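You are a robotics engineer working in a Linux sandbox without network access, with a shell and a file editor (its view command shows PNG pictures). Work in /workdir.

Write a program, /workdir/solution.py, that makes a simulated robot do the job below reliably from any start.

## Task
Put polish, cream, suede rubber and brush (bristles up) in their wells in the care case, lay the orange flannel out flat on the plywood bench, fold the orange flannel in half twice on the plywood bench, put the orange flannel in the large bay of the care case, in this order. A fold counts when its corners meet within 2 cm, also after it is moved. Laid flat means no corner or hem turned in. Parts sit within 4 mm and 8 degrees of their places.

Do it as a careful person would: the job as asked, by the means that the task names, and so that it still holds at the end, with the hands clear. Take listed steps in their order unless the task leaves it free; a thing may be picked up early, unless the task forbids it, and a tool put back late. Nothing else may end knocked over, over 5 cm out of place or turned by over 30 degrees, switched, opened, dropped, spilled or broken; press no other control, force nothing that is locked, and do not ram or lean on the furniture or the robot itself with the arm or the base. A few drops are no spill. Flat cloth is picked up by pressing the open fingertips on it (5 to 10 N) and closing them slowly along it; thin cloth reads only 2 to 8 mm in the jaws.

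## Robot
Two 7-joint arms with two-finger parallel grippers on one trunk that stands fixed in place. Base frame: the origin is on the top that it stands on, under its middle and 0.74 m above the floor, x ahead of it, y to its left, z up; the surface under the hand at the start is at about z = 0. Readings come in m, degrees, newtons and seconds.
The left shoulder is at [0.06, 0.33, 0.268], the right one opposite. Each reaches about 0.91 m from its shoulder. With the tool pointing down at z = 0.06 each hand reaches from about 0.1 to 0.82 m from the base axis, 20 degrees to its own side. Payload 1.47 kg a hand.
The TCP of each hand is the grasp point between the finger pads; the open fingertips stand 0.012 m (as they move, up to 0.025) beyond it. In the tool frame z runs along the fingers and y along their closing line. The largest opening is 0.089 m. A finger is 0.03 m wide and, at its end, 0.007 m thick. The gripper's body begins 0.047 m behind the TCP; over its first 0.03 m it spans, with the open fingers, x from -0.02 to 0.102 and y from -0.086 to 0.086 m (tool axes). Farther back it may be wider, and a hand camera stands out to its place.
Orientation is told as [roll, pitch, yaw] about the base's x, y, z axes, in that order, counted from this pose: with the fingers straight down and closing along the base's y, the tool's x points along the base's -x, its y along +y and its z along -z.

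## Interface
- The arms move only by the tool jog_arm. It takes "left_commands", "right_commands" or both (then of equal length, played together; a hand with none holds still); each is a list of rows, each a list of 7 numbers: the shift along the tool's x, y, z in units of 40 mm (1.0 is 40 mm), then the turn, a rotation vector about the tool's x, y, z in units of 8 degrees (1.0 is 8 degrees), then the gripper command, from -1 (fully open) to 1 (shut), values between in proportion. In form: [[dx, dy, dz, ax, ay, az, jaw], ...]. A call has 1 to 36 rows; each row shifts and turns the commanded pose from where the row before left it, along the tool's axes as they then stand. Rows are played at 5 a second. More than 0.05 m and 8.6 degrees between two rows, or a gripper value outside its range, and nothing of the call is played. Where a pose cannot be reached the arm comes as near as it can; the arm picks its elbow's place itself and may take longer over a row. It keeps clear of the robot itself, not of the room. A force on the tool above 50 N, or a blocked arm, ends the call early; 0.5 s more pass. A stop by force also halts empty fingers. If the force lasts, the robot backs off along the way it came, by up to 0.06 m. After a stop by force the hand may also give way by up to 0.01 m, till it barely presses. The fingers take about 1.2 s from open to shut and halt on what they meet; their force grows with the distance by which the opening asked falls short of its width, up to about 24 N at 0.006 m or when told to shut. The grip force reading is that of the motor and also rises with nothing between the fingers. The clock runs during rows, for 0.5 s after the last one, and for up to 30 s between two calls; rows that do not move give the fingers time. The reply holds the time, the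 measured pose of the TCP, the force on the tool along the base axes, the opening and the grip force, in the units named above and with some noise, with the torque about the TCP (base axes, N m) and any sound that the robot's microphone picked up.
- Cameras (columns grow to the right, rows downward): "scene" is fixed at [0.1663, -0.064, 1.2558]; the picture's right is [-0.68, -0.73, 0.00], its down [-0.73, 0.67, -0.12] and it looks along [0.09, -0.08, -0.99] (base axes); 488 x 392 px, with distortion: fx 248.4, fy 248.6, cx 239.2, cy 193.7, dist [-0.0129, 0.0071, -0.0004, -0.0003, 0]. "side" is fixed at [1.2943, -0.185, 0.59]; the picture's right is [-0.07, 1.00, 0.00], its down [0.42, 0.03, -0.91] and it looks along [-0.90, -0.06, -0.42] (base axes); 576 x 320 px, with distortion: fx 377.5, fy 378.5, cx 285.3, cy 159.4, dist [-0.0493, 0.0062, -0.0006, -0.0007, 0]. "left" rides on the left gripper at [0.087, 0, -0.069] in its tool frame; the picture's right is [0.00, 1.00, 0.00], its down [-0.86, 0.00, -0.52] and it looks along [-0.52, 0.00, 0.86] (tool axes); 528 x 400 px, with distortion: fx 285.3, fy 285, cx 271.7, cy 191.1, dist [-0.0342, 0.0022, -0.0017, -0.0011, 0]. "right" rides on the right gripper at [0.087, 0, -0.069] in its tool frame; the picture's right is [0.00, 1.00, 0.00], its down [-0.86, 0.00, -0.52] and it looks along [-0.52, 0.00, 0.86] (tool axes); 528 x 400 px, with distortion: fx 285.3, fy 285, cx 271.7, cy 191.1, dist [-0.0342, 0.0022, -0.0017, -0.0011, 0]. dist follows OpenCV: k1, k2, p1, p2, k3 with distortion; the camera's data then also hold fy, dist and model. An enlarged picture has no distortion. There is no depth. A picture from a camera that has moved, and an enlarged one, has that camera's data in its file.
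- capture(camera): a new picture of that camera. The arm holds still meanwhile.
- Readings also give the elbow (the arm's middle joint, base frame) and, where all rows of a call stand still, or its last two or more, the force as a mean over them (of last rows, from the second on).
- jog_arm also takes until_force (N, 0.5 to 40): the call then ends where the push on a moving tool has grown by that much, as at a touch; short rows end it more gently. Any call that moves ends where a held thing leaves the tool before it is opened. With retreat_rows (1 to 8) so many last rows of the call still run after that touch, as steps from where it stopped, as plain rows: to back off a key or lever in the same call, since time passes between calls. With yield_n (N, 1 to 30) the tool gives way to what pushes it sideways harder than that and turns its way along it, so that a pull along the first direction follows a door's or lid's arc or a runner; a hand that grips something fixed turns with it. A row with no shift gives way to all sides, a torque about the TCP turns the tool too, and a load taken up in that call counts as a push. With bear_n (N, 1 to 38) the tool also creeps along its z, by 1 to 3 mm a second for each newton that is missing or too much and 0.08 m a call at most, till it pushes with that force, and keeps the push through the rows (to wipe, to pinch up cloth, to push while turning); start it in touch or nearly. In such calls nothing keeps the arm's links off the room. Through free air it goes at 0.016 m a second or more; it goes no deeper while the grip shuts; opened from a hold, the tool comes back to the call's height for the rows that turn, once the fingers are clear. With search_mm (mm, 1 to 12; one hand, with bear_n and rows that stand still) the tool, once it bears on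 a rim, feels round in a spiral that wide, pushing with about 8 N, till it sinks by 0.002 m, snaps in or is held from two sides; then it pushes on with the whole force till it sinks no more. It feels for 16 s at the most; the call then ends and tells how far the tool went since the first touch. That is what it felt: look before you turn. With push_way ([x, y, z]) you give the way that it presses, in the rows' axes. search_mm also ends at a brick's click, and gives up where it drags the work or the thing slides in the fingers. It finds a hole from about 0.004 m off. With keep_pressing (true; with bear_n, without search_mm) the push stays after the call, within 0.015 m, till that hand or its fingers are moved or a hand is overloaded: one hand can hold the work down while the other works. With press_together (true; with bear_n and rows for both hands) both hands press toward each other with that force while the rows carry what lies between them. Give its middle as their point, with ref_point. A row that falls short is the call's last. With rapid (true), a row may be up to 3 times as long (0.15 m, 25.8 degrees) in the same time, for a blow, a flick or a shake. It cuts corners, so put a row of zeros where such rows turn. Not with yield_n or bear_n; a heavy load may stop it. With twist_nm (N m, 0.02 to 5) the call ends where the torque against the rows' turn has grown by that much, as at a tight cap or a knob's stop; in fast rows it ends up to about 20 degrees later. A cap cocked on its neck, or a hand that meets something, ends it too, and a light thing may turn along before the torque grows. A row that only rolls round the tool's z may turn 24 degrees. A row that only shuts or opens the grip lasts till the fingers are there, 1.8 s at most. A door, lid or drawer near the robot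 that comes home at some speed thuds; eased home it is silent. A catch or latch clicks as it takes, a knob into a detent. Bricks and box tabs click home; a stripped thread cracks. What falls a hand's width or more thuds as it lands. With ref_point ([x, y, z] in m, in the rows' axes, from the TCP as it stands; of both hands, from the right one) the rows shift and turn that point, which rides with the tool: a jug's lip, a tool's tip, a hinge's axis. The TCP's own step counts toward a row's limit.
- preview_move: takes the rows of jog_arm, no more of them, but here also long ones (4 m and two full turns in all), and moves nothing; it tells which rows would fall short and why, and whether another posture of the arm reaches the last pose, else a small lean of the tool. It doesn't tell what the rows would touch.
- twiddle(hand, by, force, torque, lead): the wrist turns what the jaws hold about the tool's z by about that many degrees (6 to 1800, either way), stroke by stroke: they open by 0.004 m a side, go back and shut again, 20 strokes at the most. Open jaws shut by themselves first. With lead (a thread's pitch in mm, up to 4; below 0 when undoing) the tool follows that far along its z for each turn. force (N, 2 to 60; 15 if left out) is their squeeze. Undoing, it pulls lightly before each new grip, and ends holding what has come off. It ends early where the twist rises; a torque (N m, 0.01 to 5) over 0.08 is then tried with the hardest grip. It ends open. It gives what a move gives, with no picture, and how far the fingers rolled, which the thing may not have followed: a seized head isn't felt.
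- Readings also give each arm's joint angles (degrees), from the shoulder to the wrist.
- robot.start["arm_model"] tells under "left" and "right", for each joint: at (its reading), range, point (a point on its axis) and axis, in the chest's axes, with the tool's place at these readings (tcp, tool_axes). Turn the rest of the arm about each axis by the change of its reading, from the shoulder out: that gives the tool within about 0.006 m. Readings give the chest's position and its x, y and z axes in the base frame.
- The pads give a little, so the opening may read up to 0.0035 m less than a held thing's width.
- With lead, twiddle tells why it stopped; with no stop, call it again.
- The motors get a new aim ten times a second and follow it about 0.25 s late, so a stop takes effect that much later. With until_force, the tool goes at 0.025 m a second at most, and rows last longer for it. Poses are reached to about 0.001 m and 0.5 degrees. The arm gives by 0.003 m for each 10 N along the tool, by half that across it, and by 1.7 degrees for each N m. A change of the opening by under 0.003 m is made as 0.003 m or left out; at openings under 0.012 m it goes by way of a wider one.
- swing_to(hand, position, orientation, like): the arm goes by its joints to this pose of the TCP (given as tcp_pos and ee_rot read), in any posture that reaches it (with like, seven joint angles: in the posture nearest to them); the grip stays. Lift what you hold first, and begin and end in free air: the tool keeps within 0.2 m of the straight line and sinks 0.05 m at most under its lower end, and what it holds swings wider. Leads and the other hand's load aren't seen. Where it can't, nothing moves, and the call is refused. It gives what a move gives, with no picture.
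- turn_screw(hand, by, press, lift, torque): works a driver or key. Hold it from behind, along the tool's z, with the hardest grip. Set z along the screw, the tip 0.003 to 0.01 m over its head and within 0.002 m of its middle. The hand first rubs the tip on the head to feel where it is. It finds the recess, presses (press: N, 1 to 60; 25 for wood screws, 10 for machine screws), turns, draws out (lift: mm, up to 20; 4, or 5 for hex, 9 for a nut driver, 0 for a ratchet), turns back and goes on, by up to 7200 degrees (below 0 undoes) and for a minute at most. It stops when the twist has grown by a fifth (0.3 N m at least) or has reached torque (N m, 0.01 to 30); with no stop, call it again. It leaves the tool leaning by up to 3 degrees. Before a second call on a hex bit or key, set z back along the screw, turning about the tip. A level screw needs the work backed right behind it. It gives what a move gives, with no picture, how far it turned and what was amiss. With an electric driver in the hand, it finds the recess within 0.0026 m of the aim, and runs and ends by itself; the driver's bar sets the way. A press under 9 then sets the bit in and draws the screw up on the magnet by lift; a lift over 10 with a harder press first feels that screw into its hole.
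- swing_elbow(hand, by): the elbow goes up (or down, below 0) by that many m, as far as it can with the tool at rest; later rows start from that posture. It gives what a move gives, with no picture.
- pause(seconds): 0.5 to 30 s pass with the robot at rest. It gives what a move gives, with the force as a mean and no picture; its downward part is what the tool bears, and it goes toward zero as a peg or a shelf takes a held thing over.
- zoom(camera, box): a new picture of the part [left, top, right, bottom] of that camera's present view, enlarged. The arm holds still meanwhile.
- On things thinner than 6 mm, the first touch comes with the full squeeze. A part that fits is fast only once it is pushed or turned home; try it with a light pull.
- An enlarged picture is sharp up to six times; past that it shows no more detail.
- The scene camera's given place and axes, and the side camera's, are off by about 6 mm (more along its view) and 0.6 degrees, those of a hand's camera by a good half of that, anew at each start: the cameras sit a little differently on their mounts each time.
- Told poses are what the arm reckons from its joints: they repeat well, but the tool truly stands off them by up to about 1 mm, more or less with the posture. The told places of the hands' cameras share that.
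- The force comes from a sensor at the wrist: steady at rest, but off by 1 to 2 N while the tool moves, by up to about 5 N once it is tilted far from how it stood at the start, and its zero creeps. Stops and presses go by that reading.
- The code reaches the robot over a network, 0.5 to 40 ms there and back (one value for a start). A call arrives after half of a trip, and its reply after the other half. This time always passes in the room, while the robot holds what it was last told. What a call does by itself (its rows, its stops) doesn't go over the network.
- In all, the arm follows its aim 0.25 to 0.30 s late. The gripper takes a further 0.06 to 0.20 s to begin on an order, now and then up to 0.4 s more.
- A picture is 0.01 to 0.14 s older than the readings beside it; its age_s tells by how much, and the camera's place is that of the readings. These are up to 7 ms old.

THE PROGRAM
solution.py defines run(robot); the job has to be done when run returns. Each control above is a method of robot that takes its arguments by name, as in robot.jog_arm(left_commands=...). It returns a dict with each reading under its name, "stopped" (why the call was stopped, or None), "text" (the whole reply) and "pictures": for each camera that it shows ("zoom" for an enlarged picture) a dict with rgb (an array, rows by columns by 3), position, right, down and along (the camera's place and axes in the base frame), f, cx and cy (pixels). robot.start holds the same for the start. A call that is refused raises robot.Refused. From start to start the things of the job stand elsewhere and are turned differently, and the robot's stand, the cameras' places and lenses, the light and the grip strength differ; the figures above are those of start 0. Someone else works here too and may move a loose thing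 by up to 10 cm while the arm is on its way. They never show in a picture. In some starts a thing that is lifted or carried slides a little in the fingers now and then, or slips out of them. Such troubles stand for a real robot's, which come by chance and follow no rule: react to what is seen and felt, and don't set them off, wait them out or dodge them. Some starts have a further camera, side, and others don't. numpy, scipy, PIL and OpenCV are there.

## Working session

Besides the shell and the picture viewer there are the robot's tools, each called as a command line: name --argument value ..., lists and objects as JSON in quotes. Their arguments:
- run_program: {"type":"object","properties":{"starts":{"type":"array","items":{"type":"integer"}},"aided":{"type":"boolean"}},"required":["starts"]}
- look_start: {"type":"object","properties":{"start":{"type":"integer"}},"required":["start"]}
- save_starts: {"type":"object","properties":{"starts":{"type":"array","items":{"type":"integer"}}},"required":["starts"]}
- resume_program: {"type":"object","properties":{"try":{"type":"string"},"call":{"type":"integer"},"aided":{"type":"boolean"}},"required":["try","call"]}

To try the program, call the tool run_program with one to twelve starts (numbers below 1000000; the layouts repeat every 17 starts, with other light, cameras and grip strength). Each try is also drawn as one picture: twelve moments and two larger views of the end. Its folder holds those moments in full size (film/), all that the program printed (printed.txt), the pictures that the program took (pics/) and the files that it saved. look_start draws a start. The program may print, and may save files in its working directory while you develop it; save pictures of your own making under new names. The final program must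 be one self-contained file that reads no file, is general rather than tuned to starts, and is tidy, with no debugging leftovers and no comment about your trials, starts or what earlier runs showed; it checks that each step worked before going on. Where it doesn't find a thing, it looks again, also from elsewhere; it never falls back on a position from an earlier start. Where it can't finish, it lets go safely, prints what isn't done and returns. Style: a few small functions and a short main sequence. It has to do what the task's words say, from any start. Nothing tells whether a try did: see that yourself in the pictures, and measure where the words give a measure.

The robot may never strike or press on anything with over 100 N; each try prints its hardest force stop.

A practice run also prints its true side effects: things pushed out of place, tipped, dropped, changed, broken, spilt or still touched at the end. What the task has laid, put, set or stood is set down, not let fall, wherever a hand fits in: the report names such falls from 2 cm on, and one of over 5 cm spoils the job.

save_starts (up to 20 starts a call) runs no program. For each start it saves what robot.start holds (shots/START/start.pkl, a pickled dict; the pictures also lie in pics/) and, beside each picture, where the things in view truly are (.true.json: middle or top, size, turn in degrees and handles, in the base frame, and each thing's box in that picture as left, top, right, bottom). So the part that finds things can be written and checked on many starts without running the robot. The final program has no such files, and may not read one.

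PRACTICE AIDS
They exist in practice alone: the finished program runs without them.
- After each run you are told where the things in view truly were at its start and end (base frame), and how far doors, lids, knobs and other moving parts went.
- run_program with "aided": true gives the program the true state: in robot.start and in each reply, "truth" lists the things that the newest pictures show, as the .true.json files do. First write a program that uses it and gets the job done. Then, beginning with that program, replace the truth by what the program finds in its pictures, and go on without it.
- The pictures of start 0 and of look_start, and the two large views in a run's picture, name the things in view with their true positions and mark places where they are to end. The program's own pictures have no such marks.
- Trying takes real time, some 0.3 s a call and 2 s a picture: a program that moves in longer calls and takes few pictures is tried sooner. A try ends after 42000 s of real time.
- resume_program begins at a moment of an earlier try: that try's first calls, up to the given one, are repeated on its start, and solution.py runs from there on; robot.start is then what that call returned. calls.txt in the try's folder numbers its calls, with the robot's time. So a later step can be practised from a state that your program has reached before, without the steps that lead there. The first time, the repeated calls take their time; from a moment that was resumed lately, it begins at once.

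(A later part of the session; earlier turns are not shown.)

```bash
cd /workdir; cat src/p5.py; sed -n 1,250p src/p6.py
```

```text
# ---------------------------------------------------------------- seeing the flannel and the bench

FLANNEL = 0.295  # its side
PITCH = 0.001  # of its maps
SHAPES = [([289, 288], [312, 308], 14), ([289, 138], [313, 156], 14), ([142, 139], [164, 160], 14)]  # box and dent, mm
FRONT = 0.16  # from the flat flannel's middle to the bench's front edge
OUT = 45  # the way out over the bench's cut corner
Site = namedtuple("Site", "case edge place")  # the case, the cut corner's middle, the flat flannel's middle
Tip = namedtuple("Tip", "at into doubt", defaults=[0])  # the doubt is small for the cloth's own corners
Flannel = namedtuple("Flannel", "middle yaw size dent share ridge outline tips")  # dent: from its box to its outline


def on_case(points, case):
    """Which of these points lie on the case or close beside it."""
    return (np.abs((points - in_case(case, [0, -0.1], 0)) @ turn(case[2] * UP))[..., :2] < [0.12, 0.188]).all(-1)


def orange_in(picture, middle, half, case):
    """A map round `middle`: the flannel's mask (None if it is not there), and each pixel's place and steepness."""
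    plan, places = from_above(picture, middle, half, PITCH)
    rg, gb, _ = colours(plan, 0.8)
    patches = blobs(smoothed((rg > 0.31) & (~on_case(places, case) | (gb > 0.45)), 3, 5), 900)
    mask = max(patches, key=lambda patch: (gb[patch] > 0.5).sum(), default=None)
    if mask is None or (gb[mask] > 0.5).sum() < 500:
        return None, places, None
    return ndimage.binary_fill_holes(mask), places, np.clip(np.percentile(gb[mask], 85) - gb, 0, 1)


def outline_of(mask, places):
    """Points a millimetre apart round a mask, anticlockwise."""
    points = ndimage.gaussian_filter1d(places[border(mask)], 1.0, axis=0, mode="wrap")
    points = points[::int(np.sign(np.cross(points, np.roll(points, -1, 0))[:, 2].sum())) or 1]
    points = np.r_[points, points[:1]]
    along = np.r_[0, np.cumsum(norm(np.diff(points, axis=0)))]
    return np.stack([np.interp(np.arange(0, along[-1], 0.001), along, axis) for axis in points.T], 1)


def straight(points):
    """The direction of a row of points, and how far they stray from it."""
    offsets = points - points.mean(0)
    way = np.linalg.svd(offsets, full_matrices=False)[2][0]
    return way * np.sign(way @ offsets[-1]), norm(np.cross(offsets, way)).max()


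def tips_of(outline, places, steepness):
    """The outline's corners. The cloth's own are square, with straight hems, and lie level; they come first."""
    before, after = unit(outline - np.roll(outline, 14, 0)), unit(np.roll(outline, -14, 0) - outline)
    bend = np.degrees(np.arctan2(np.cross(before, after)[:, 2], (before * after).sum(1)))
    tips = []
    for i in np.flatnonzero((bend == ndimage.maximum_filter1d(bend, 29, mode="wrap")) & (bend > 45)):
        ways, strays = zip(*(straight(outline[(i + way * np.arange(4, 30)) % len(outline)]) for way in (1, -1)))
        distance = norm(places - outline[i])
        slopes = [steepness[distance <= max(reach, distance.min())].mean() / 0.1 for reach in (0.02, 0.05)]
        angle = abs(wrap(bearing(ways[0]) - bearing(ways[1])))
        doubt = norm([(angle - 90) / 15, max(strays) / 0.0015, *slopes]) ** 2
        tips.append(Tip(outline[i] * [1, 1, 0], bearing(sum(ways)), doubt))
    return sorted(tips, key=lambda tip: tip.doubt)


def ridge_of(steepness, inner):
    """How far the steepest square centimetre or two stand out from the cloth round them."""
    near, wide = (ndimage.gaussian_filter(steepness * inner, reach)[inner]
                  / ndimage.gaussian_filter(inner * 1.0, reach)[inner] for reach in (2.5, 16))
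    return np.sort(near - wide)[-150:][0]


def flannel_in(picture, middle, half, case):
    """The flannel as this picture shows it round `middle`, or None."""
    mask, places, steepness = orange_in(picture, middle, half, case)
    if mask is None:
        return None
    outline, inner = outline_of(mask, places), ndimage.binary_erosion(mask, iterations=3)
    box = (x, y), size, yaw = cv2.minAreaRect(outline[:, :2].astype("f4") * 1000)
    corners = cv2.boxPoints(box) / 1000
    rim = np.linspace(corners, np.roll(corners, 1, 0), 20).reshape(-1, 1, 2)
    return Flannel(np.array([x / 1000, y / 1000, 0]), yaw + 90 * (size[0] < size[1]), np.sort(size)[::-1] / 1000,
                   norm(rim - outline[:, :2]).min(1).max(), mask.sum() * (PITCH / FLANNEL) ** 2,
                   ridge_of(steepness, inner), outline, tips_of(outline, places[inner], steepness[inner]))


def find_flannel(arms, case, guess):
    """Looks down on the flannel, first where it should be and then all over the bench."""
    for spot in [guess, *SEARCH_SPOTS[::-1], guess]:
        for _ in range(4):
            picture = next(views(arms, spot, 0.48, 0.24, slants=(0,)), None) or next(views(arms, spot, 0.4), None)
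            flannel = picture and flannel_in(picture, spot + (0.002 + CASE_FLOOR * on_case(spot, case)) * UP, 0.3, case)
            if not flannel:
                break
            if norm(flannel.middle - spot) < 0.04:
                return flannel
            spot = flannel.middle
    raise Unfinished("the flannel was not found")


def has_shape(flannel, folds, jutting=False):
    """Whether the flannel lies as it should after so many folds, with nothing turned in. A jutting end may droop."""
    least, most, dent = SHAPES[folds]
    size, corners = flannel.size * 1000, sum(tip.doubt < 8 for tip in flannel.tips)
    fits = (size > np.subtract(least, 14 * jutting)).all() and (size < np.add(most, 4 * jutting)).all()
    smooth = flannel.dent * 1000 < dent + 8 * jutting and flannel.ridge < 0.18 + 0.07 * jutting
    return fits and smooth and (folds > 0 or corners >= 3)


def corner_of(flannel, way):
    """The flannel's outermost point on this bearing."""
    return flannel.outline[np.argmax(flannel.outline @ heading(way))] * [1, 1, 0]


def end_of(flannel, way):
    """The middle of the flannel's side that faces about this way, and the way that it does face."""
    left, right = corner_of(flannel, way + 45), corner_of(flannel, way - 45)
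    return Tip((left + right) / 2, way + wrap(bearing(left - right) - 90 - way))


def cut_corner_in(picture, middle):
    """The middle of the bench's cut far left corner and the x of its front edge; None if they are not in view."""
    plan, places = from_above(picture, middle, 0.22, PITCH)
    rg, gb, _ = colours(plan)
    wood = blobs(smoothed(rg + gb > 0.25, 5, 21), 20000)
    if not wood:
        return None
    rim = outline_of(wood[0], places)
    front, cut, left = ((rim @ heading(way)) for way in (0, OUT, 90))
    x, out, y = (np.median(far[far > far.max() - 0.006]) for far in (front, cut, left))
    length = np.sqrt(2) * (x + y) - 2 * out
    on_cut = np.count_nonzero(np.abs(cut - out) < 0.003) * 0.001
    if length < 0.1 or on_cut < 0.7 * length or max(x - middle[0], y - middle[1]) > 0.2:
        return None
    return np.array([x, y, 0]) - (length / 2 - 0.002) * heading(OUT), x


def find_site(arms, case):
    """Measures the bench's cut corner, where the flannel can be gripped by its faces, and the free place beside it."""
    for aside in ([0, 0.4], [0, 0.48], [-0.06, 0.34], [0.05, 0.44], [0, 0.56], [0, 0.3]):
        spot = np.r_[case[:2] + aside, 0]
        for picture in itertools.islice(views(arms, spot, 0.4, hands=["left"], slants=(0,)), 2):
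            if found := cut_corner_in(picture, spot):
                edge, front = found
                return Site(case, edge, np.array([front - FRONT, max(edge[1] - 0.2, case[1] + 0.245), 0]))
    raise Unfinished("the bench's corner was not found")


# ---------------------------------------------------------------- holding the flannel

EMPTY = 0.0007  # the most that the jaws read with nothing in them
PLEAT = 0.00185  # the least that they read with a sound pleat
PINCH, WIDER = 0.034, 0.011  # the opening for a pinch, and how much more it is at each further try
FLAP, MARGIN = 0.03, 0.017  # how far a pinch lies from the hem and from the side
HEM_SPAN, WIDEST_SPAN = FLANNEL - 2 * MARGIN - 0.005, 0.29


def touching(point, yaw, jaw=0, lean=0, toward=0):
    """The pose with the lowest edge of the fingertips at a point."""
    p = pose(point, yaw, jaw, lean, toward)
    tool = axes(p)
    return shifted(p, tool[:, 0] * np.clip(0.06 * tool[2, 0], -0.011, 0.011) - tool[:, 2] * tip_length(jaw))


def with_finger_still(p, jaw, way):
    """The jaws open to this width by moving only the finger that lies toward `way`."""
    line = axes(p)[:, 1]
    return with_jaw(shifted(p, line * np.sign(line @ way) * (jaw - p[6]) / 2), jaw)


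def raised(p, by):
    return shifted(p, by * UP)


def held_at(hand, point, yaw):
    """The shut fingertips at a point, leaning as far as the arm needs to reach it."""
    out, high = (point - [0.06, 0.33 * SIDE[hand], 0]) * [1, 1, 0], min(1, point[2] / 0.25)
    beyond = norm(out) - np.clip(norm(out), 0.25 + 0.14 * high, 0.66 - 0.16 * high)
    return touching(point, yaw, 0, np.clip(190 * beyond, -40, 40), bearing(out))


def pinches(hand, point, line, jaw):
    """Yields (cost, pose) of the ways to stand both fingertips on a point, to shut along this bearing."""
    for yaw, lean in itertools.product(wrist_yaws(hand, line + 90), (0, 12, -12, 24, -24)):
        p = touching(point, yaw, jaw, lean, yaw)
        if room({hand: p}) > 0:
            yield 0.0006 * abs(lean), p


def go(arms, way, least=EMPTY, **options):
    """A move that has to go through with the flannel still in the jaws that held it."""
    if not arms.move(way, **options) or any(arms.width(hand) < least for hand in arms.holding):
        raise Mishap


def begin(arms, options):
    """Takes the hands to the start of the roomiest of their (cost, way) options. Returns those ways, or None."""
    choices = [[(cost, way, arm) for cost, way in options[hand] if (arm := swept(hand, way, 1))[1] > -0.008]
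               for hand in options]
    plans = [(min(0.02, room_of(bodies)), sum(costs), dict(zip(options, ways)))
             for costs, ways, bodies in (zip(*choice) for choice in itertools.product(*choices))]
    for _, _, ways in sorted((plan for plan in plans if plan[0] > -0.005), key=lambda plan: plan[1] - plan[0])[:5]:
        if (way_room(ways, 6) > -0.008 and arms.travel({hand: way[0] for hand, way in ways.items()})
                and arms.can_go({hand: way[1:] for hand, way in ways.items()})):
            return ways
    return None


def press(arms, poses, force):
    """Brings the fingertips down till they stand on the cloth."""
    arms.move({hand: raised(p, 0.014) for hand, p in poses.items()}, step=0.012, until_force=6)
    for _ in range(8):
        arms.move({hand: arms.at[hand] for hand in poses}, rest=5, bear_n=force)
        if all(arms.force(hand)[2] > 0.7 * force for hand in poses):
            break


def squeeze(arms, hands, jaws, force):
    """Takes the jaws through these openings while the fingertips bear on the cloth."""
    arms.move({hand: [with_jaw(arms.at[hand], jaw) for jaw in jaws] for hand in hands}, bear_n=force)


def pinch(arms, poses, tries):
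    """Presses the open fingertips on the cloth, shuts them slowly along it and lifts the pleat."""
    press(arms, poses, 6)
    empty = list(poses)
    for opening in PINCH + WIDER * np.arange(tries):
        squeeze(arms, empty, [opening, *np.arange(opening, 0.006, -0.006), 0, 0, 0], 8)
        empty = [hand for hand in empty if arms.width(hand) < PLEAT]
        if not empty:
            arms.holding |= set(poses)
            return go(arms, {hand: raised(arms.at[hand], 0.035) for hand in poses}, PLEAT, step=0.01, rest=2)
        squeeze(arms, empty, np.linspace(0, opening + WIDER, 8), 5)
    arms.move({hand: with_jaw(arms.at[hand], max(PINCH, arms.at[hand][6])) for hand in poses}, rest=2)
    arms.move({hand: raised(arms.at[hand], 0.05) for hand in poses}, step=0.015)
    raise Mishap


def pin(arms, way):
    """Stands the shut fingers on the cloth, leaning toward this bearing so that only the rear one presses."""
    arms.move({hand: touching(fingertips(arms.at[hand]), arms.at[hand][3], 0, 12, way) for hand in arms.holding})
    arms.move({hand: arms.at[hand] for hand in arms.holding}, rest=3, bear_n=4)


def unpin(arms, way):
    """Opens the front fingers, which lets the cloth spring out, and lifts off."""
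    hands = sorted(arms.holding)
    arms.holding.clear()
    jaws = [0, 0.01, 0.02, 0.03, 0.04]
    arms.move({hand: [with_finger_still(arms.at[hand], jaw, heading(way)) for jaw in jaws] for hand in hands},
              rest=5, bear_n=4)
    arms.move({hand: raised(arms.at[hand], 0.05) for hand in hands}, step=0.015)


def let_go(arms):
    """Lowers whatever the hands hold till they touch down, and opens them there."""
    hands, wider = sorted(arms.holding), np.array([0.01, 0.02, 0.03, 0.035])
    arms.holding.clear()
    if hands:
        arms.move({hand: raised(arms.at[hand], 0.03 - arms.at[hand][2]) for hand in hands}, step=0.005, until_force=5)
        arms.move({hand: [with_jaw(arms.at[hand], jaw) for jaw in arms.width(hand) + wider] for hand in hands}, rest=2)
        arms.move({hand: raised(arms.at[hand], 0.05) for hand in hands}, step=0.015)


def drag(arms, moves, lines, jaw, spin=0):
    """Presses fingertips lightly on the flannel and slides it, each from a point to another. False if out of reach."""
    ways = begin(arms, {hand: [
        (3 * cost + 0.00002 * abs(abs(p[3]) - 180), [raised(p, 0.08), p, p + np.r_[end - start, spin, 0, 0, 0]])
        for line in lines for cost, p in pinches(hand, start, line, jaw) if not (cost and spin)]
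        for hand, (start, end) in moves.items()})
    if ways:
        press(arms, {hand: way[1] for hand, way in ways.items()}, 4)
        arms.move({hand: np.r_[way[2][:2], arms.at[hand][2], way[2][3:]] for hand, way in ways.items()},
                  step=0.01, rest=2, bear_n=4)
        go(arms, {hand: raised(arms.at[hand], 0.04) for hand in ways}, step=0.015)
    return bool(ways)


def hem_way(middle, span, yaws, steps):
    """The ways of hands that carry a hem of this span through (ahead, height) steps from a point."""
    return {hand: [held_at(hand, middle + [x, SIDE[hand] * span / 2, z], yaw) for x, z in steps]
            for hand, yaw in yaws.items()}


def lift_way(start, end, half, twist):
    """A hand's way up, bowed so that the line to the other hand (2 * half at the end) keeps its length as it turns."""
    return [shifted(start + part * (end - start),
                    turn((1 - part) * twist * UP) @ half - part * half - (1 - part) * turn(twist * UP) @ half)
            for part in (0.25, 0.5, 0.75, 1)]


def stretch(arms, span, most):
    """Draws the hands apart till the cloth between them is taut, or up to this span. Returns their distance."""
    slack = arms.force("right")[1] - arms.force("left")[1]
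    while span < most:
        go(arms, {hand: shifted(arms.at[hand], [0, 0.003 * SIDE[hand], 0]) for hand in SIDE}, rest=2)
        if arms.force("right")[1] - arms.force("left")[1] > slack + 2.5:
            break
        span += 0.006
    return span


def hang_up(arms, spots, middle, steps, neat):
    """Pinches two spots, turns them to face ahead and holds the flannel taut between them at the first step.

    Returns the span and the hands' yaws, or None if a step is out of reach.
    """
    apart, most = spots["left"].at - spots["right"].at, HEM_SPAN if neat else WIDEST_SPAN
    span = min(most + 0.01, norm(apart) - 0.001)

    def way_from(hand, p):
        slack, taut, wide = (hem_way(middle, length, {hand: p[3] - spots[hand].into}, steps)[hand]
                             for length in (span, min(most, span + 0.012), HEM_SPAN))
        half, twist = span / 2 * heading(90 * SIDE[hand]), wrap(bearing(apart) - 90)
        return [raised(p, 0.08), p, *lift_way(with_jaw(raised(p, 0.035), 0), slack[0], half, twist), *taut, *wide[::-1]]

    ways = begin(arms, {hand: [
        (cost + 0.0002 * abs(askew), way_from(hand, p)) for askew in ([0] if neat else [0, 45, -45, 90])
        for cost, p in pinches(hand, spot.at, spot.into + askew, PINCH)] for hand, spot in spots.items()})
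    if not ways:
        return None
    pinch(arms, {hand: way[1] for hand, way in ways.items()}, 2 if neat else 3)
    go(arms, {hand: way[2:6] for hand, way in ways.items()}, step=0.025, rest=3)
    return stretch(arms, span, most), {hand: way[-1][3] for hand, way in ways.items()}


# ---------------------------------------------------------------- laying the flannel flat

INWARD = [(0.03, 0.36), (FRONT + 0.06, 0.35), (FRONT + 0.06, 0.1), (FRONT, 0.06), (-0.1, 0.04), (-0.165, 0.008)]
OUTWARD = [(-0.06, 0.325), (-0.125, 0.285), (-0.13, 0.268), (-0.04, 0.232), (0.02, 0.195), (0.08, 0.14), (0.12, 0.075),
           (FRONT + 0.005, 0.025), (FRONT + 0.022, 0.004)]
TRAIL = [(0, -0.1, 0.33), (0, -0.13, 0.3), (0, 0, 0.22), (0, 0.1, 0.12), (0, 0.16, 0.04)]
WHOLE_HEM = 0.28  # the least distance of two corners that have a straight hem between them
SHORT_HEM = 0.225  # the least that is left of it when a side hem is turned in
ONE_HEM_IN = 0.9  # the share of the flannel's area that shows after a good draw


def is_free(point, site):
    """Whether a pinch here has the bare bench under it."""
    x, y, _ = point - site.place
    return x < FRONT - 0.02 and -0.162 < y < 0.23 and (point - site.edge) @ heading(OUT) < -0.02


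def bulge(flannel, a, b):
    """How far the flannel stands out beyond the line through two tips, on its lesser side."""
    sides = (flannel.outline - a.at) @ heading(bearing(a.at - b.at) + 90)
    return min(sides.max(), -sides.min())


def is_far_hem(flannel, a, b):
    """Whether two tips are surely the ends of a whole hem that lies straight along the flannel's far side."""
    return (WHOLE_HEM < norm(a.at - b.at) < FLANNEL + 0.01 and max(a.doubt, b.doubt) < 7
            and min(a.at[0], b.at[0]) > flannel.middle[0] and bulge(flannel, a, b) < 0.012)


def pair_doubt(flannel, a, b):
    """Small for two clear corners at one side of the flannel, best the far side, which was drawn out last."""
    apart = a.at - b.at
    return (np.log((1 + a.doubt) * (1 + b.doubt)) + 40 * bulge(flannel, a, b) - 10 * (a.at[0] + b.at[0])
            + 3 * (norm(apart) > FLANNEL + 0.01) + 5 * (norm(apart) < SHORT_HEM and flannel.share > 0.4)
            + abs(wrap(bearing(apart) - 90)) / 120)


def tip_pairs(flannel, chance):
    """The tips for the left and the right hand, the most promising first. A little chance keeps it from going round."""
    pairs = [(a, b) for a, b in itertools.permutations([*flannel.tips[:6], Tip(corner_of(flannel, 0), 180, 15)], 2)
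             if norm(a.at - b.at) > 0.135 and abs(wrap(bearing(a.at - b.at) - 90)) < 115]
    return sorted(pairs, key=lambda pair: pair_doubt(flannel, *pair) + chance.normal(0, 0.5))


def hem_spots(tips, insets):
    """The places for two pinches, so far (along, from) the hem between these tips, with the way to face ahead."""
    spots = {}
    skew = bearing([norm(tips[0].at - tips[1].at) - insets[0][0] - insets[1][0], insets[0][1] - insets[1][1]])
    for hand, tip, other, (along, inward) in zip(SIDE, tips, tips[::-1], insets):
        aside = 45 * np.sign(wrap(bearing(other.at - tip.at) - tip.into))
        at = tip.at + along * heading(tip.into + aside) + inward * heading(tip.into - aside)
        spots[hand] = Tip(at, wrap(tip.into + aside + 90 * SIDE[hand] + skew))
    return spots


def rough_spots(flannel, tips, chance):
    """The same for any two tips. If a side hem seems turned in, they go askew, so that the untidier side hangs low."""
    length = norm(tips[0].at - tips[1].at)
    if not SHORT_HEM < length < 0.268:
        return hem_spots(tips, [(0.026, FLAP)] * 2)
    insets = [(0.026, np.interp(length, [SHORT_HEM, 0.25], [0.12, 0.085])), (0.095, FLAP)]
    more_right = sum(np.log1p(tip.doubt) * np.sign(norm(tip.at - tips[0].at) - norm(tip.at - tips[1].at))
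                     for tip in flannel.tips)
    return hem_spots(tips, insets if more_right > chance.normal(0, 0.7) else insets[::-1])


def trail_way(hand, site, yaw):
    return [held_at(hand, point, yaw) for point in site.place + TRAIL]


def bring_in(arms, site):
    """The hand that still has the flannel draws it on to the free place, where it can't slide off the bench."""
```

```bash
cd /workdir; sed -n 250,480p src/p6.py
```

```text
    """The hand that still has the flannel draws it on to the free place, where it can't slide off the bench."""
    hand = max(SIDE, key=arms.width)
    arms.holding = {hand}
    arms.move({other: with_jaw(arms.at[other], PINCH) for other in SIDE if other != hand})
    arms.travel({})
    arms.move({hand: trail_way(hand, site, arms.at[hand][3])}, step=0.02)


def spread(arms, site, spots, final):
    """Lifts the flannel by two spots, draws it over the bench and lets go. False if the spots can't be taken.

    It is drawn in over the bench's front edge, which smooths out whatever hangs down. The final spread goes
    outward and lets the hem go just beyond that edge, so that the pleats drop out of it.
    """
    steps, middle = (OUTWARD, site.place) if final else (INWARD, site.place + [0, 0.015, 0])
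    hung = all(is_free(spot.at, site) for spot in spots.values()) and hang_up(arms, spots, middle, steps, final)
    if not hung:
        return False
    if not arms.move(hem_way(middle, *hung, steps[1:-1]), step=0.018) or min(map(arms.width, SIDE)) < EMPTY:
        arms.move(hem_way(middle, *hung, steps[:1]), step=0.02)
        bring_in(arms, site)
        raise Mishap
    go(arms, hem_way(middle, *hung, steps[-2:]), step=0.01)
    arms.holding.clear()
    onward = unit([steps[-1][0], 0, 0])
    ways = {hand: [with_finger_still(arms.at[hand], jaw, onward) for jaw in (0.01, 0.02, 0.03, 0.04, 0.04)]
            for hand in SIDE}
    arms.move({hand: way + [shifted(way[-1], 0.012 * onward + z * UP) for z in (0.02, 0.07)]
               for hand, way in ways.items()}, step=0.015)
    return True


def draw_back(arms, site):
    """Pulls the flannel by its near hem off the bench's front edge."""
    flannel = find_flannel(arms, site.case, site.place + [0.05, 0, 0])
    ends = np.array([[np.percentile(flannel.outline[:, 0], 8), flannel.middle[1], 0], site.place - [FRONT, 0, 0]])
    for inside in (0.03, 0.055, 0.085):
        if drag(arms, {hand: ends + [inside, 0.085 * side, 0] for hand, side in SIDE.items()}, [0, 90], 0.01):
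            break


def trail(arms, site, flannel):
    """Takes a flannel that offers no two tips up with one hand, and draws it out across the free place."""
    spots = [tip.at + FLAP * heading(tip.into) for tip in flannel.tips[:3]]
    for at, hand in itertools.product([*(at for at in spots if is_free(at, site)), flannel.middle], SIDE):
        ways = begin(arms, {hand: [
            (cost, [raised(p, 0.08), p, held_at(hand, at + 0.35 * UP, p[3]), *trail_way(hand, site, p[3])])
            for line in (0, 90) for cost, p in pinches(hand, at, flannel.yaw + line, PINCH)]})
        if ways:
            pinch(arms, {hand: ways[hand][1]}, 3)
            go(arms, {hand: ways[hand][2:]}, step=0.02)
            return let_go(arms)


def flatten(arms, site, flannel, chance):
    """One try at laying the flannel flat."""
    pairs = tip_pairs(flannel, chance)
    hems = [pair for pair in pairs if abs(flannel.share - ONE_HEM_IN) < 0.05 and is_far_hem(flannel, *pair)]
    if any(spread(arms, site, hem_spots(pair, [(MARGIN, FLAP)] * 2), True) for pair in hems):
        draw_back(arms, site)
    elif not any(spread(arms, site, rough_spots(flannel, pair, chance), False) for pair in pairs):
        trail(arms, site, flannel)


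# ---------------------------------------------------------------- folding the flannel

HALF = (FLANNEL - PINCH) / 2  # what hangs below a pinch on the middle line
LAY = [(-0.08, HALF + 0.03), (-0.08, HALF + 0.008), (-0.01, HALF - 0.025), (0.045, HALF - 0.07), (0.09, 0.025),
       (0.12, 0.008)]
OVERHANG = {1: 0.024, 2: 0.035}  # of the strip's end and of the square's loose corner, beyond the bench's edge
CLEAR = 0.004  # between that edge and the lower fingertip
LOOSE_SIDE = 0.022  # from the middle of the strip's end toward its loose corners
CREEP = 0.004  # by which the upper half slides on as it is let go
FROM_BELOW = [(0.035, 0.1, 0.06), (0.035, -0.032, 0.06), (0, -0.032, 0.06), (0, -0.012, 0.045), (0, 0.002, 0.03),
              (0, 0.005, 0.009), (0, 0.005, 0)]  # out, height, opening
FLIP = np.array([(0.03, 0.025, 45), (0.2, 0.075, 22), (0.5, 0.115, -6), (0.75, 0.08, -18), (0.94, 0.032, -15),
                 (1, 0.011, 0)])  # part of the way, height, lean


def fold_once(arms, site, flannel):
    """Lifts the flannel by its middle line, so that its halves hang together, and draws them down on to the bench."""
    (x, y, yaw), _ = rectangle(flannel.outline)
    yaw, reach = wrap(yaw, 90), FLANNEL / 2 - MARGIN
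    spots = {hand: Tip([x, y, 0] + reach * heading(yaw + 90 * side), yaw) for hand, side in SIDE.items()}
    hung = hang_up(arms, spots, site.place, LAY, True)
    if not hung:
        raise Mishap
    go(arms, hem_way(site.place, *hung, LAY[1:]), step=0.01, rest=2)
    pin(arms, 0)
    unpin(arms, 0)


def strip_ends(flannel, way):
    """The middle of the strip's end that faces about this way, as if it did not droop, and of its other end."""
    way += wrap(flannel.yaw - way, 90)
    hem, far = end_of(flannel, way), end_of(flannel, way + 180)
    return hem._replace(at=hem.at + max(0, FLANNEL + 0.003 - norm(hem.at - far.at)) * heading(way)), far


def square_ends(flannel, way):
    """The square's corner that points about this way, and the one opposite."""
    way += wrap(flannel.yaw + 45 - way, 90)
    return [Tip(flannel.middle + norm(flannel.size) / 2 * heading(out), out) for out in (way, way + 180)]


def slide_to_edge(arms, site, flannel, folds, way):
    """Slides the flannel till the end that faces this way juts over the cut corner. Returns it and the far end."""
    for _ in range(5):
        if not has_shape(flannel, folds, True):
            break
        hem, far = (strip_ends if folds == 1 else square_ends)(flannel, way)
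        aim = site.edge + OVERHANG[folds] * heading(OUT)
        off, spin = (hem.at - aim) @ turn(OUT * UP), wrap(OUT - hem.into)
        if (np.abs(off[:2]) < [0.0035, 0.008]).all() and abs(spin) < 3.5:
            return hem, far
        goal = aim - turn(spin * UP) @ (hem.at - flannel.middle) - 0.025 * (abs(spin) > 90) * heading(OUT)
        if not drag(arms, {"left": (flannel.middle, goal)}, [flannel.yaw, flannel.yaw + 90], 0.07, spin):
            break
        flannel, way = find_flannel(arms, site.case, goal), OUT
    raise Mishap


def grip_faces(arms, site, hem, least):
    """Brings one finger up from below the jutting hem and shuts the other on it. Returns how deep it holds it."""
    out, depth = heading(hem.into), (hem.at - site.edge) @ heading(OUT) - CLEAR
    shut = touching(hem.at - depth * out, hem.into + 90, 0, 50, hem.into + 180)
    way = [with_finger_still(shifted(shut, beyond * out + z * UP), jaw, UP) for beyond, z, jaw in FROM_BELOW]
    if not (arms.travel({"left": way[0]}) and arms.can_go({"left": way[1:]})):
        raise Mishap
    go(arms, {"left": way[1]}, step=0.02)
    go(arms, {"left": way[2]}, step=0.012, rest=2)
    go(arms, {"left": way[3:]}, step=0.006, rest=5)
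    if arms.width("left") < least:
        arms.move({"left": way[-2::-1]}, step=0.012)
        raise Mishap
    arms.holding.add("left")
    return depth


def fold_again(arms, site, flannel):
    """Grips one end of the strip at the bench's cut corner and turns it over on to the other end."""
    hem, far = slide_to_edge(arms, site, flannel, 1, OUT + wrap(flannel.yaw - OUT, 180))
    hem, far = (Tip(end.at + LOOSE_SIDE * heading(end.into + way), end.into) for end, way in ((hem, 90), (far, -90)))
    depth = grip_faces(arms, site, hem, 0.0019)
    start, end = hem.at - depth * heading(hem.into), far.at - (depth + CREEP) * heading(far.into)
    facing = [hem.into + part * wrap(far.into + 180 - hem.into) for part in FLIP[:, 0]]
    go(arms, {"left": [touching(start + part * (end - start) + z * UP, way + 90, 0, lean, way + 180)
                       for (part, z, lean), way in zip(FLIP, facing)]}, step=0.012, rest=2)
    pin(arms, far.into)
    unpin(arms, far.into)


def trailing(point, yaw):
    """The left hand's shut fingertips at a point, leaning back along the flannel, and outward as its arm needs."""
    poses = [touching(point, yaw, 0, 30, yaw + 90 + outward) for outward in range(0, 60, 3)]
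    return next((p for p in poses if room({"left": p}) > 0.01), poses[-1])


def put_in_bay(arms, site, flannel):
    """Grips the four loose corners at the bench's edge, carries the flannel over and lays it in the large bay."""
    as_folded = norm(flannel.middle - site.edge) > 0.14  # then those corners still point to the robot
    tip, far = slide_to_edge(arms, site, flannel, 2, 180 if as_folded else OUT)
    depth = grip_faces(arms, site, tip, 0.0036)
    case = find_case(arms, site.case, ["right"])
    arms.travel({})
    body, onward = norm(tip.at - far.at) - depth, heading(case[2] + 45)
    end = in_case(case, BAY, CASE_FLOOR) + ((body - depth) / 2 - 0.011) * onward
    way = [touching(tip.at - (depth + back) * heading(OUT) + z * UP, OUT + 90, 0, lean, OUT + 180)
           for back, z, lean in ((0.005, 0.03, 35), (0.04, 0.11, 10), (0.11, 0.25, 0))]
    way += [trailing(end + ahead * onward + z * UP, case[2] + 135) for ahead, z in (
        (0.07 - body, body + 0.05), (0.05 - body, body + 0.005), (0.07 - body, body - 0.025), (-0.03, 0.055),
        (0, 0.008))]
    go(arms, {"left": way[:3]}, step=0.012)
    go(arms, {"left": way[3:5]}, step=0.015, rest=4)
    go(arms, {"left": way[5:]}, step=0.01, rest=2, until_force=10)
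    arms.holding.clear()
    arms.move({"left": with_finger_still(way[-1], 0.016, -onward)}, rest=2)
    arms.move({"left": [shifted(arms.at["left"], ahead * onward + z * UP)
                        for ahead, z in ((0.02, 0.02), (0.035, 0.06))]}, step=0.008)


def is_packed(flannel, case):
    """Whether the flannel lies in the large bay, still tidily folded."""
    local = (flannel.outline - in_case(case, BAY, 0)) @ turn(case[2] * UP)
    return np.abs(local[:, :2]).max() < 0.105 and has_shape(flannel, 2)


def folds_seen(flannel, case, before):
    """How often the flannel on the bench is folded: once more than before, or still as often. None if it is untidy."""
    if on_case(flannel.outline, case).mean() > 0.1:
        return None
    states = [(0, False)] if before is None else [(min(before + 1, 2), False), (before, before > 0)]
    return next((folds for folds, jutting in states if has_shape(flannel, folds, jutting)), None)


def pack_flannel(arms, case):
    """Lays the flannel flat, folds it twice and puts it in the bay, looking at it after each step."""
    site, folds = find_site(arms, case), None
    guess, chance = site.place, np.random.default_rng(0)
    for _ in range(36):
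        if folds == 2:
            site = site._replace(case=find_case(arms, site.case))
        flannel = find_flannel(arms, site.case, guess)
        if folds == 2 and is_packed(flannel, site.case):
            return
        folds = folds_seen(flannel, site.case, folds)
        try:
            if folds is None:
                guess = site.place
                flatten(arms, site, flannel, chance)
            else:
                guess = [site.place + [0.06, 0, 0], site.edge - 0.19 * heading(OUT), in_case(site.case, BAY, 0)][folds]
                [fold_once, fold_again, put_in_bay][folds](arms, site, flannel)
        except Mishap:
            let_go(arms)
    missing = ["laid flat", "folded once", "folded twice", "in the large bay"][0 if folds is None else folds + 1]
    raise Unfinished(f"the flannel is not {missing}")


# ---------------------------------------------------------------- the job

def run(robot):
    arms = Arms(robot)
    try:
        pack_flannel(arms, pack_parts(arms))
    except (Unfinished, robot.Refused) as reason:
        let_go(arms)
        print(f"Not finished: {reason}. The later steps are not done either.")
    arms.travel({})
```

```bash
cd /workdir; for f in dev/mk.sh dev/fin.sh dev/off.py dev/last.py dev/rs.py dev/m.py dev/g.py dev/d2.py dev/t.py; do echo "=== $f"; cat $f; done; ls runs/088_start102 runs/088_start104; cat runs/088_start102/printed.txt runs/088_start104/printed.txt
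```

```text
=== dev/mk.sh
#!/bin/bash
cd /workdir; cat src/p*.py dev/dbg.py "$@" > solution.py; python -c "import ast;ast.parse(open('solution.py').read())"
=== dev/fin.sh
#!/bin/bash
cd /workdir; cat src/p*.py > solution.py; awk 'length>120{print "LONG",NR}' solution.py
python - <<'P'
import ast,re
s=open('/workdir/solution.py').read(); t=ast.parse(s)
names={n.name for n in ast.walk(t) if isinstance(n,(ast.FunctionDef,ast.ClassDef))}|{x.id for n in t.body if isinstance(n,ast.Assign) for k in n.targets for x in ast.walk(k) if isinstance(x,ast.Name)}
print('unused',[n for n in names if len(re.findall(r'\b%s\b'%n,s))<2], len(s.splitlines()),'lines')
P
=== dev/off.py
import os,sys,pickle,glob,json,time
sys.path.insert(0,'/workdir/dev')
from view import grid
for _f in sorted(glob.glob('/workdir/src/p*.py')): exec(open(_f).read())
np.set_printoptions(precision=3, suppress=True, linewidth=200)
def loadpic(f):
    j=json.load(open(f[:-4]+'.json')); p={k:(np.array(v) if isinstance(v,list) else v) for k,v in j.items()}; p['rgb']=cv2.imread(f)[...,::-1].copy(); p['cast']=np.zeros(3); return p
=== dev/last.py
"""last.py cols w h RUN_startN:i,j ... : the program's own pictures by index (negative from the end)"""
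import sys,glob; sys.path.insert(0,'/workdir/dev')
from view import *
F=[];L=[]
for a in sys.argv[4:]:
    run,nums=a.split(':'); P=sorted(glob.glob('/workdir/runs/%s/pics/*.png'%run),key=lambda f:int(f.split('/')[-1].split('_')[0]))
    for n in nums.split(','): F.append(P[int(n)]); L.append(run[9:]+' '+F[-1].split('/')[-1][:-4])
grid([cv2.imread(f)[...,::-1] for f in F],*map(int,sys.argv[1:4]),labels=L)
=== dev/rs.py
"""rs.py RUN_startN... : writes dev/states.py with each run's site and camera data, prints the calls of the looks before each fold"""
import sys,re,os,pickle
from numpy import array
S={}
for r in sys.argv[1:]:
    t=open('/workdir/runs/%s/log.txt'%r).read(); s=re.search(r'site \[([^\]]*)\] edge err out/along \[([^\]]*)\] front err (\S+) cast (\{.*?\}) mount (\{.*?\})',t,re.S)
    calls=[(int(l.split()[0]),float(l.split()[1]),l.split()[3]) for l in open('/workdir/runs/%s/calls.txt'%r) if l[0].isdigit()]
    out=[]
    for m in re.finditer('^(fold_once|fold_again|put_in_bay|   faces)',t,re.M):
        tm=int(re.findall(r'#\d+ f t(\d+)',t[:m.start()])[-1]); c=[c for c in calls if abs(c[1]-tm)<=1.2 and c[2]=='zoom'][-1]; out.append('%s %d'%(m.group(1).strip(),c[0]))
        S[round(c[1],1)]=([float(x) for x in s.group(1).split()],[float(x) for x in s.group(2).split()],float(s.group(3)),{k:v.tolist() for k,v in eval(s.group(4)).items()},{k:v.tolist() for k,v in eval(s.group(5)).items()})
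    print(r,', '.join(out))
open('/workdir/dev/states.py','w').write('STATES=%r\n'%S+'''
def resumed(robot):
    arms=Arms(robot); t=robot.start['clock']; case,e,f,cast,mount=STATES[min(STATES,key=lambda k:abs(k-t))]
    arms.cast={k:np.array(v) for k,v in cast.items()}; arms.mount={k:np.array(v) for k,v in mount.items()}; case=np.array(case)
    c=np.array([min((0.392,0.442),key=lambda x:abs(x-case[0])),min((-0.16,-0.21),key=lambda y:abs(y-case[1]+0.1)),0])
    edge=c+[0.1005,0.5675,0]+turn(45*UP)@np.r_[e,0]/1000
    return arms,Site(case,edge,np.array([c[0]+0.155+f/1000-FRONT,max(edge[1]-0.2,case[1]+0.245),0]))
''')
k=sorted(S); print('closest clocks',min(b-a for a,b in zip(k,k[1:])))
=== dev/m.py
import sys,glob; sys.path.insert(0,'/workdir/dev')
from view import *
F=sorted(glob.glob('/workdir/runs/%s_start*/f[0-9]*.jpg'%sys.argv[1]))[int(sys.argv[2]):]
grid([cv2.imread(f)[...,::-1] for f in F],3,400,230)
=== dev/g.py
import sys,glob,cv2; sys.path.insert(0,'/workdir/dev')
from view import grid
F=[]
for a in sys.argv[3:]:
    run,nums=a.split(':'); F+=['/workdir/runs/%s/f%02d.jpg'%(run,int(n)) for n in nums.split(',')]
w=int(sys.argv[2]); grid([cv2.imread(f)[...,::-1] for f in F],int(sys.argv[1]),w,w)
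=== dev/d2.py
import traceback
FILM=[]
def tr(): return TRUTH.get('orange flannel')
def corners(): return np.array(tr()['own_corners']) if tr() else np.zeros((4,3))
def keep(im,tag):
    im=im.copy(); cv2.putText(im,tag,(3,im.shape[0]-8),0,0.7*im.shape[0]/330,(255,255,255),2); cv2.imwrite('f%02d.jpg'%len(FILM),im[...,::-1]); FILM.append(tag)
def truth_text():
    if not tr(): return ''
    C=corners(); o=tr()['lies_open']; g=sorted(round(1000*norm(C[i]-C[j])) for i,j in itertools.combinations(range(4),2))
    if 0.4<o<0.6 and g[1]<70:
        P=sorted(itertools.combinations(range(4),2),key=lambda p:norm(C[p[0]]-C[p[1]]))[:2]; P.sort(key=lambda p:-C[p[0]][1])
        return 'open %.2f top-low %s'%(o,[(np.sign(C[j][2]-C[i][2]+1e-6)*(C[j]-C[i])*1000).round().astype(int).tolist() for i,j in P])
    if g[-1]<70: return 'open %.2f G %d %s'%(o,g[-1],np.c_[((C-C.mean(0))@turn(45*UP))[:,:2]*1000,C[:,2]*1000].round().astype(int).tolist())
    return 'open %.2f g %s z %s'%(o,g[:2],(C[:,2]*1000).round().astype(int).tolist())
LASTF=[None]
_fi=flannel_in
def flannel_in(picture,middle,half,case):
    r=_fi(picture,middle,half,case); LASTF[0]=(picture,middle,r); return r
def show(tag):
    picture,middle,r=LASTF[0]
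    if r is None: keep(picture['rgb'],tag+' none'); return
    half=max(0.12,r.size[0]*0.68); plan,pl=from_above(picture,r.middle+0.002*UP,half,half/165); im=plan['rgb'].copy(); px=lambda q:tuple(((q-pl[0,0])[:2]/(half/165)).round().astype(int).tolist())
    if tr():
        for i,k in enumerate(on_plane(picture,project(picture,corners()),0.002)): cv2.circle(im,px(k),3,(0,255,255),1)
    for t in r.tips[:6]: cv2.putText(im,'%.0f'%t.doubt,px(t.at-0.012*heading(t.into)),0,0.5,(255,255,255),1)
    n=len(FILM); keep(im,'%d %s %.2f'%(n,tag,tr()['lies_open'] if tr() else 0)); pickle.dump((picture,tr(),middle),open('top_%02d%s.pkl'%(n,tag),'wb'))
    log('#%d %s t%.0f'%(n,tag,ARMS[0].robot.clock),(r.size*1000).round().astype(int).tolist(),'dent %.0f r%.0f s%.0f'%(r.dent*1000,r.ridge*100,r.share*100),[k for k in range(3) if has_shape(r,k)],truth_text())
_ff=find_flannel
def find_flannel(*a):
    r=_ff(*a); show('f')
    if len(FILM)>LIMIT or ARMS[0].robot.clock>TMAX: raise Unfinished('practice limit')
    return r
LIMIT=40; TMAX=1500
_trl=trail
def trail(*a):
    log('   TRAIL'); return _trl(*a)
PAIR=['']; SP=[0]
_hs=hem_spots
def hem_spots(tips,m):
    a,b=tips
    p=LASTF[0][0]; K=on_plane(p,project(p,corners()),0.002)
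    nm=lambda q:('abcd'[np.argmin(norm((K-q.at)[:,:2]))] if norm((K-q.at)[:,:2]).min()<0.015 else 'F')+'%.0f'%q.doubt
    PAIR[0]='%s-%s'%(nm(a),nm(b)); PAIR[0]+='<' if m[0][0]>0.035 else '>' if m[1][0]>0.035 else ''; SP[0]=_hs(tips,m); return SP[0]
def mishap_logged(name):
    f=globals()[name]
    def g(*a):
        log(name) if name!='flatten' else 0
        try: return f(*a)
        except Mishap as e:
            tb=traceback.extract_tb(e.__traceback__); log('  MISHAP t%.0f'%ARMS[0].robot.clock,'>'.join('%s:%d'%(t.name,t.lineno) for t in tb[1:] if t.name!='g'),[a[0].width(h) for h in SIDE]); raise
    globals()[name]=g
for _n in ('flatten','fold_once','fold_again','put_in_bay'): mishap_logged(_n)
_pi=pinch
_pr=press
Z={}
def standing(p): return fingertips(p)[2] - 0.012 * abs(axes(p)[2, 0])
def press(arms,poses,f):
    t=arms.robot.clock; _pr(arms,poses,f); Z.clear()
    if min(arms.force(h)[2] for h in poses)<0.7*f or arms.robot.clock-t>12: log('   PRESS',f,'%.0fs'%(arms.robot.clock-t),[arms.force(h)[2] for h in poses])
    pass; Z.update({h[0]+('%d'%round(float(norm(arms.at[h][4:6]))/12) if norm(arms.at[h][4:6])>6 else ''):round(1000*float(standing(arms.at[h])),1) for h in poses})
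def pinch(arms,poses,*a):
    r=None; PAIR[0]+=''.join('/%d'%wrap(q[3]-90-SP[0][h].into,180).round() for h,q in poses.items()).replace('/0/0','') if PAIR[0] else ''
    try: _pi(arms,poses,*a); r=1
    finally: log('   pinch' if r else '   NOPINCH',PAIR[0],' '.join('%s=%s'%z for z in Z.items()),[round(1000*arms.width(h),1) for h in poses if arms.width(h)<0.03]); PAIR[0]=''
_sq=squeeze
def squeeze(arms,hands,jaws,force):
    _sq(arms,hands,jaws,force)
    if force==8 and min(arms.width(h) for h in hands)<=PLEAT: log('   empty%d'%(jaws[0]*1000),[round(1000*arms.width(h),1) for h in hands])
_st=stretch
def stretch(arms,s,m):
    r=_st(arms,s,m)
    if abs(r-0.26)>0.008: log('   sp %.0f>%.0f'%(1000*s,1000*r))
    return r
_sp=spread
def spread(arms,site,spots,final):
    r=_sp(arms,site,spots,final)
    if r and final: log('   EDGE')
    return r
_pn=pin
def pin(a,w):
    _pn(a,w)
_be=begin
def begin(arms,o):
    r=_be(arms,o)
    if r is None: log('   no:'+PAIR[0]); PAIR[0]=''
    return r
_fs=find_site
def find_site(arms,case):
    r=_fs(arms,case); c=np.array(TRUTH['wooden care case']['centre']) if 'wooden care case' in TRUTH else np.r_[case[:2]-[0,0.1],0]
    log('site',case.round(3),'edge err out/along',((r.edge-c-[0.1005,0.5675,0])@turn(45*UP)*1000)[:2].round(1),'front err %.1f'%(1000*(r.place[0]+FRONT-c[0]-0.155)),'cast',arms.cast,'mount',arms.mount); return r
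_gf=grip_faces
def grip_faces(arms,*a): r=_gf(arms,*a); log('   faces',arms.width('left'),arms.force('left')); return r
_run=run
def run(robot):
    _run(robot); log('END t%.0f'%ARMS[0].robot.clock,truth_text())
=== dev/t.py
TMAX=2200
runs/088_start102:
calls.txt
film
film.png
pics
printed.txt
solution.py

runs/088_start104:
calls.txt
film
film.png
pics
printed.txt
solution.py
Not finished: no hand has room to move the polish. The later steps are not done either.
Not finished: the polish was not found. The later steps are not done either.
```

```bash
cd /workdir; cat dev/dbg.py; cat dev/view.py; cut -c1-200 runs/088_start102/calls.txt | sed -n 75,130p; ls runs/088_start102/pics | tail -30
```

```text
import builtins, pickle
np.set_printoptions(precision=4, suppress=True, linewidth=200)
_log=open('log.txt','w')
def log(*a): builtins.print(*a,file=_log,flush=True)
TRUTH={}
class Spy:
    def __init__(s,r):
        s.r=r; s.start=r.start; s.Refused=r.Refused; s.clock=0; TRUTH.update({t['name']:t for t in r.start.get('truth',[])})
    def __getattr__(s,n):
        def f(**kw):
            try: o=getattr(s.r,n)(**kw)
            except s.Refused as e: log('  REFUSED t',s.clock,n,kw.get('hand'),np.round(kw.get('position',0),2),str(e)[:160]); raise
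            pass; TRUTH.update({t['name']:t for t in o.get('truth',[])}); s.clock=o.get('clock',s.clock)
            if o.get('stopped') and 'until_force' not in kw and 'search_mm' not in kw: log('  STOP t',s.clock,o['stopped'][:100],n,{k:v for k,v in kw.items() if 'commands' not in k},[o[h+'_joint angles'] for h in SIDE])
            if n=='swing_to' and np.abs(np.array(o[kw['hand']+'_joint angles'])-kw['like']).max()>15: log('  POSTURE',kw['hand'],np.round(kw['position'],2),np.round(kw['like']),o[kw['hand']+'_joint angles'])
            return o
        return f
_move=Arms.move
def _m(s,way,*a,**kw):
    ok=_move(s,way,*a,**kw)
    for h,w in way.items():
        e=s.at[h]-np.atleast_2d(w)[-1]
        if not s.last['stopped'] and 'bear_n' not in kw and (norm(e[:3])>0.011 or norm(e[3:6])>2.5): log('  SHORT t',s.last['clock'],h,np.atleast_2d(w)[-1],e,s.last[h+'_joint angles'],s.last[h+'_ft_force'],s.last['text'][:200].split('clock')[0])
    return ok
Arms.move=_m
def traced(name,fmt):
    f=globals()[name]
    def g(*a,**k):
        r=f(*a,**k)
        try: log(name,'t=%.0f'%(ARMS[0].last['clock']),fmt(r,*a))
        except Exception as e: log(name,'fmt error',repr(e))
        return r
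    globals()[name]=g
ARMS=[]
_init=Arms.__init__
def _i(s,r): _init(s,Spy(r)); ARMS.append(s)
Arms.__init__=_i
TN={'polish':'red polish tin','cream':'blue cream jar','rubber':'grey suede rubber','brush':'shoe brush'}
_on=outline_near
NF=[0]
def outline_near(name,picture,place,within):
    r=_on(name,picture,place,within)
    if r is None: NF[0]+=1; log('  no outline',name,NF[0]); pickle.dump((name,picture,place),open('fail%d.pkl'%NF[0],'wb'))
    return r
_tr=Arms.travel
def _t(s,goals,*a):
    r=_tr(s,goals,*a)
    if not r: log('  no travel t',s.last['clock'],{h:p[:6].round(2).tolist() for h,p in goals.items()})
    return r
Arms.travel=_t
def terr(n,m):
    t=TRUTH.get(TN[n]); return ((m-t['centre'])*1e3).round(1).tolist()+[t['tilt']] if t else None
_feel=Arms.feel
def _f(s,h,*a): z=s.at[h].copy(); _feel(s,h,*a); log('  feel',((s.at[h]-z)[:3]*1e3).round(1),s.last['text'][:160].split('clock')[0].strip())
Arms.feel=_f
traced('measure_part',lambda r,a,n,p,c:(n,r and (r[0].round(3).tolist(),round(tilt(r[1][:,2])),terr(n,r[0]))))
traced('approach',lambda r,a,n,pl:'%s %s %s of %d'%(r[0],r[1][:6].round(2).tolist(),r[2][3:6].round(0),len(pl)))
traced('still_there',lambda r,p,n,pt:bool(r))
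traced('case_still_at',lambda r,p,c:(r,r or pickle.dump((p,c),open('case%.0f.pkl'%ARMS[0].last['clock'],'wb'))))
traced('pick',lambda r,a,h,g,w:(r,a.width(h)))
_bo=back_off
def back_off(arms,hand,jaw): log('  release at',arms.at[hand][:3],arms.force(hand),arms.width(hand)); _bo(arms,hand,jaw)
import numpy as np, cv2
def grid(ims,cols=3,w=528,h=400,out='/tmp/m.png',labels=None):
    rows=(len(ims)+cols-1)//cols; W=np.zeros((rows*h,cols*w,3),np.uint8)
    for k,i in enumerate(ims):
        if i.ndim==2: i=np.dstack([i]*3)
        i=np.clip(i,0,255).astype(np.uint8); s=min(w/i.shape[1],h/i.shape[0]); i=cv2.resize(i,(int(i.shape[1]*s),int(i.shape[0]*s)),interpolation=cv2.INTER_AREA if s<1 else cv2.INTER_LINEAR)
        if labels: cv2.putText(i,str(labels[k]),(3,14),0,0.45,(255,255,0),1)
        W[k//cols*h:k//cols*h+i.shape[0],k%cols*w:k%cols*w+i.shape[1]]=i
    cv2.imwrite(out,W[...,::-1])
75 89.6 s jog_arm
76 92.2 s swing_to
77 92.2 s zoom
78 94.7 s swing_to
79 94.7 s zoom
80 98.0 s swing_to
81 98.0 s zoom
82 100.1 s swing_to
83 100.1 s zoom
84 102.2 s swing_to
85 102.2 s zoom
86 108.6 s swing_to
87 108.6 s preview_move
88 109.4 s jog_arm
89 109.4 s preview_move
90 109.4 s capture
91 111.0 s jog_arm
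92 113.0 s jog_arm
93 114.7 s jog_arm
94 116.3 s jog_arm
95 117.9 s jog_arm
96 121.2 s jog_arm
97 123.0 s jog_arm
98 124.8 s jog_arm
99 126.0 s jog_arm
100 127.2 s jog_arm
101 129.8 s swing_to
102 133.1 s swing_to
103 133.1 s preview_move
104 133.8 s jog_arm
105 133.8 s zoom
106 134.6 s jog_arm
107 141.1 s swing_to
108 141.1 s preview_move
109 141.9 s jog_arm
110 141.9 s zoom
111 142.6 s jog_arm
112 146.6 s swing_to
113 149.9 s swing_to
114 149.9 s preview_move
115 152.0 s jog_arm
116 152.0 s zoom
117 153.0 s jog_arm
118 155.1 s swing_to
119 155.1 s zoom
120 159.4 s swing_to
076_zoom.json
076_zoom.png
079_zoom.json
079_zoom.png
082_zoom.json
082_zoom.png
084_left.json
084_left.png
089_zoom.json
089_zoom.png
092_zoom.json
092_zoom.png
095_zoom.json
095_zoom.png
097_zoom.json
097_zoom.png
100_zoom.json
100_zoom.png
102_zoom.json
102_zoom.png
108_left.json
108_left.png
126_zoom.json
126_zoom.png
132_zoom.json
132_zoom.png
139_zoom.json
139_zoom.png
142_zoom.json
142_zoom.png
```

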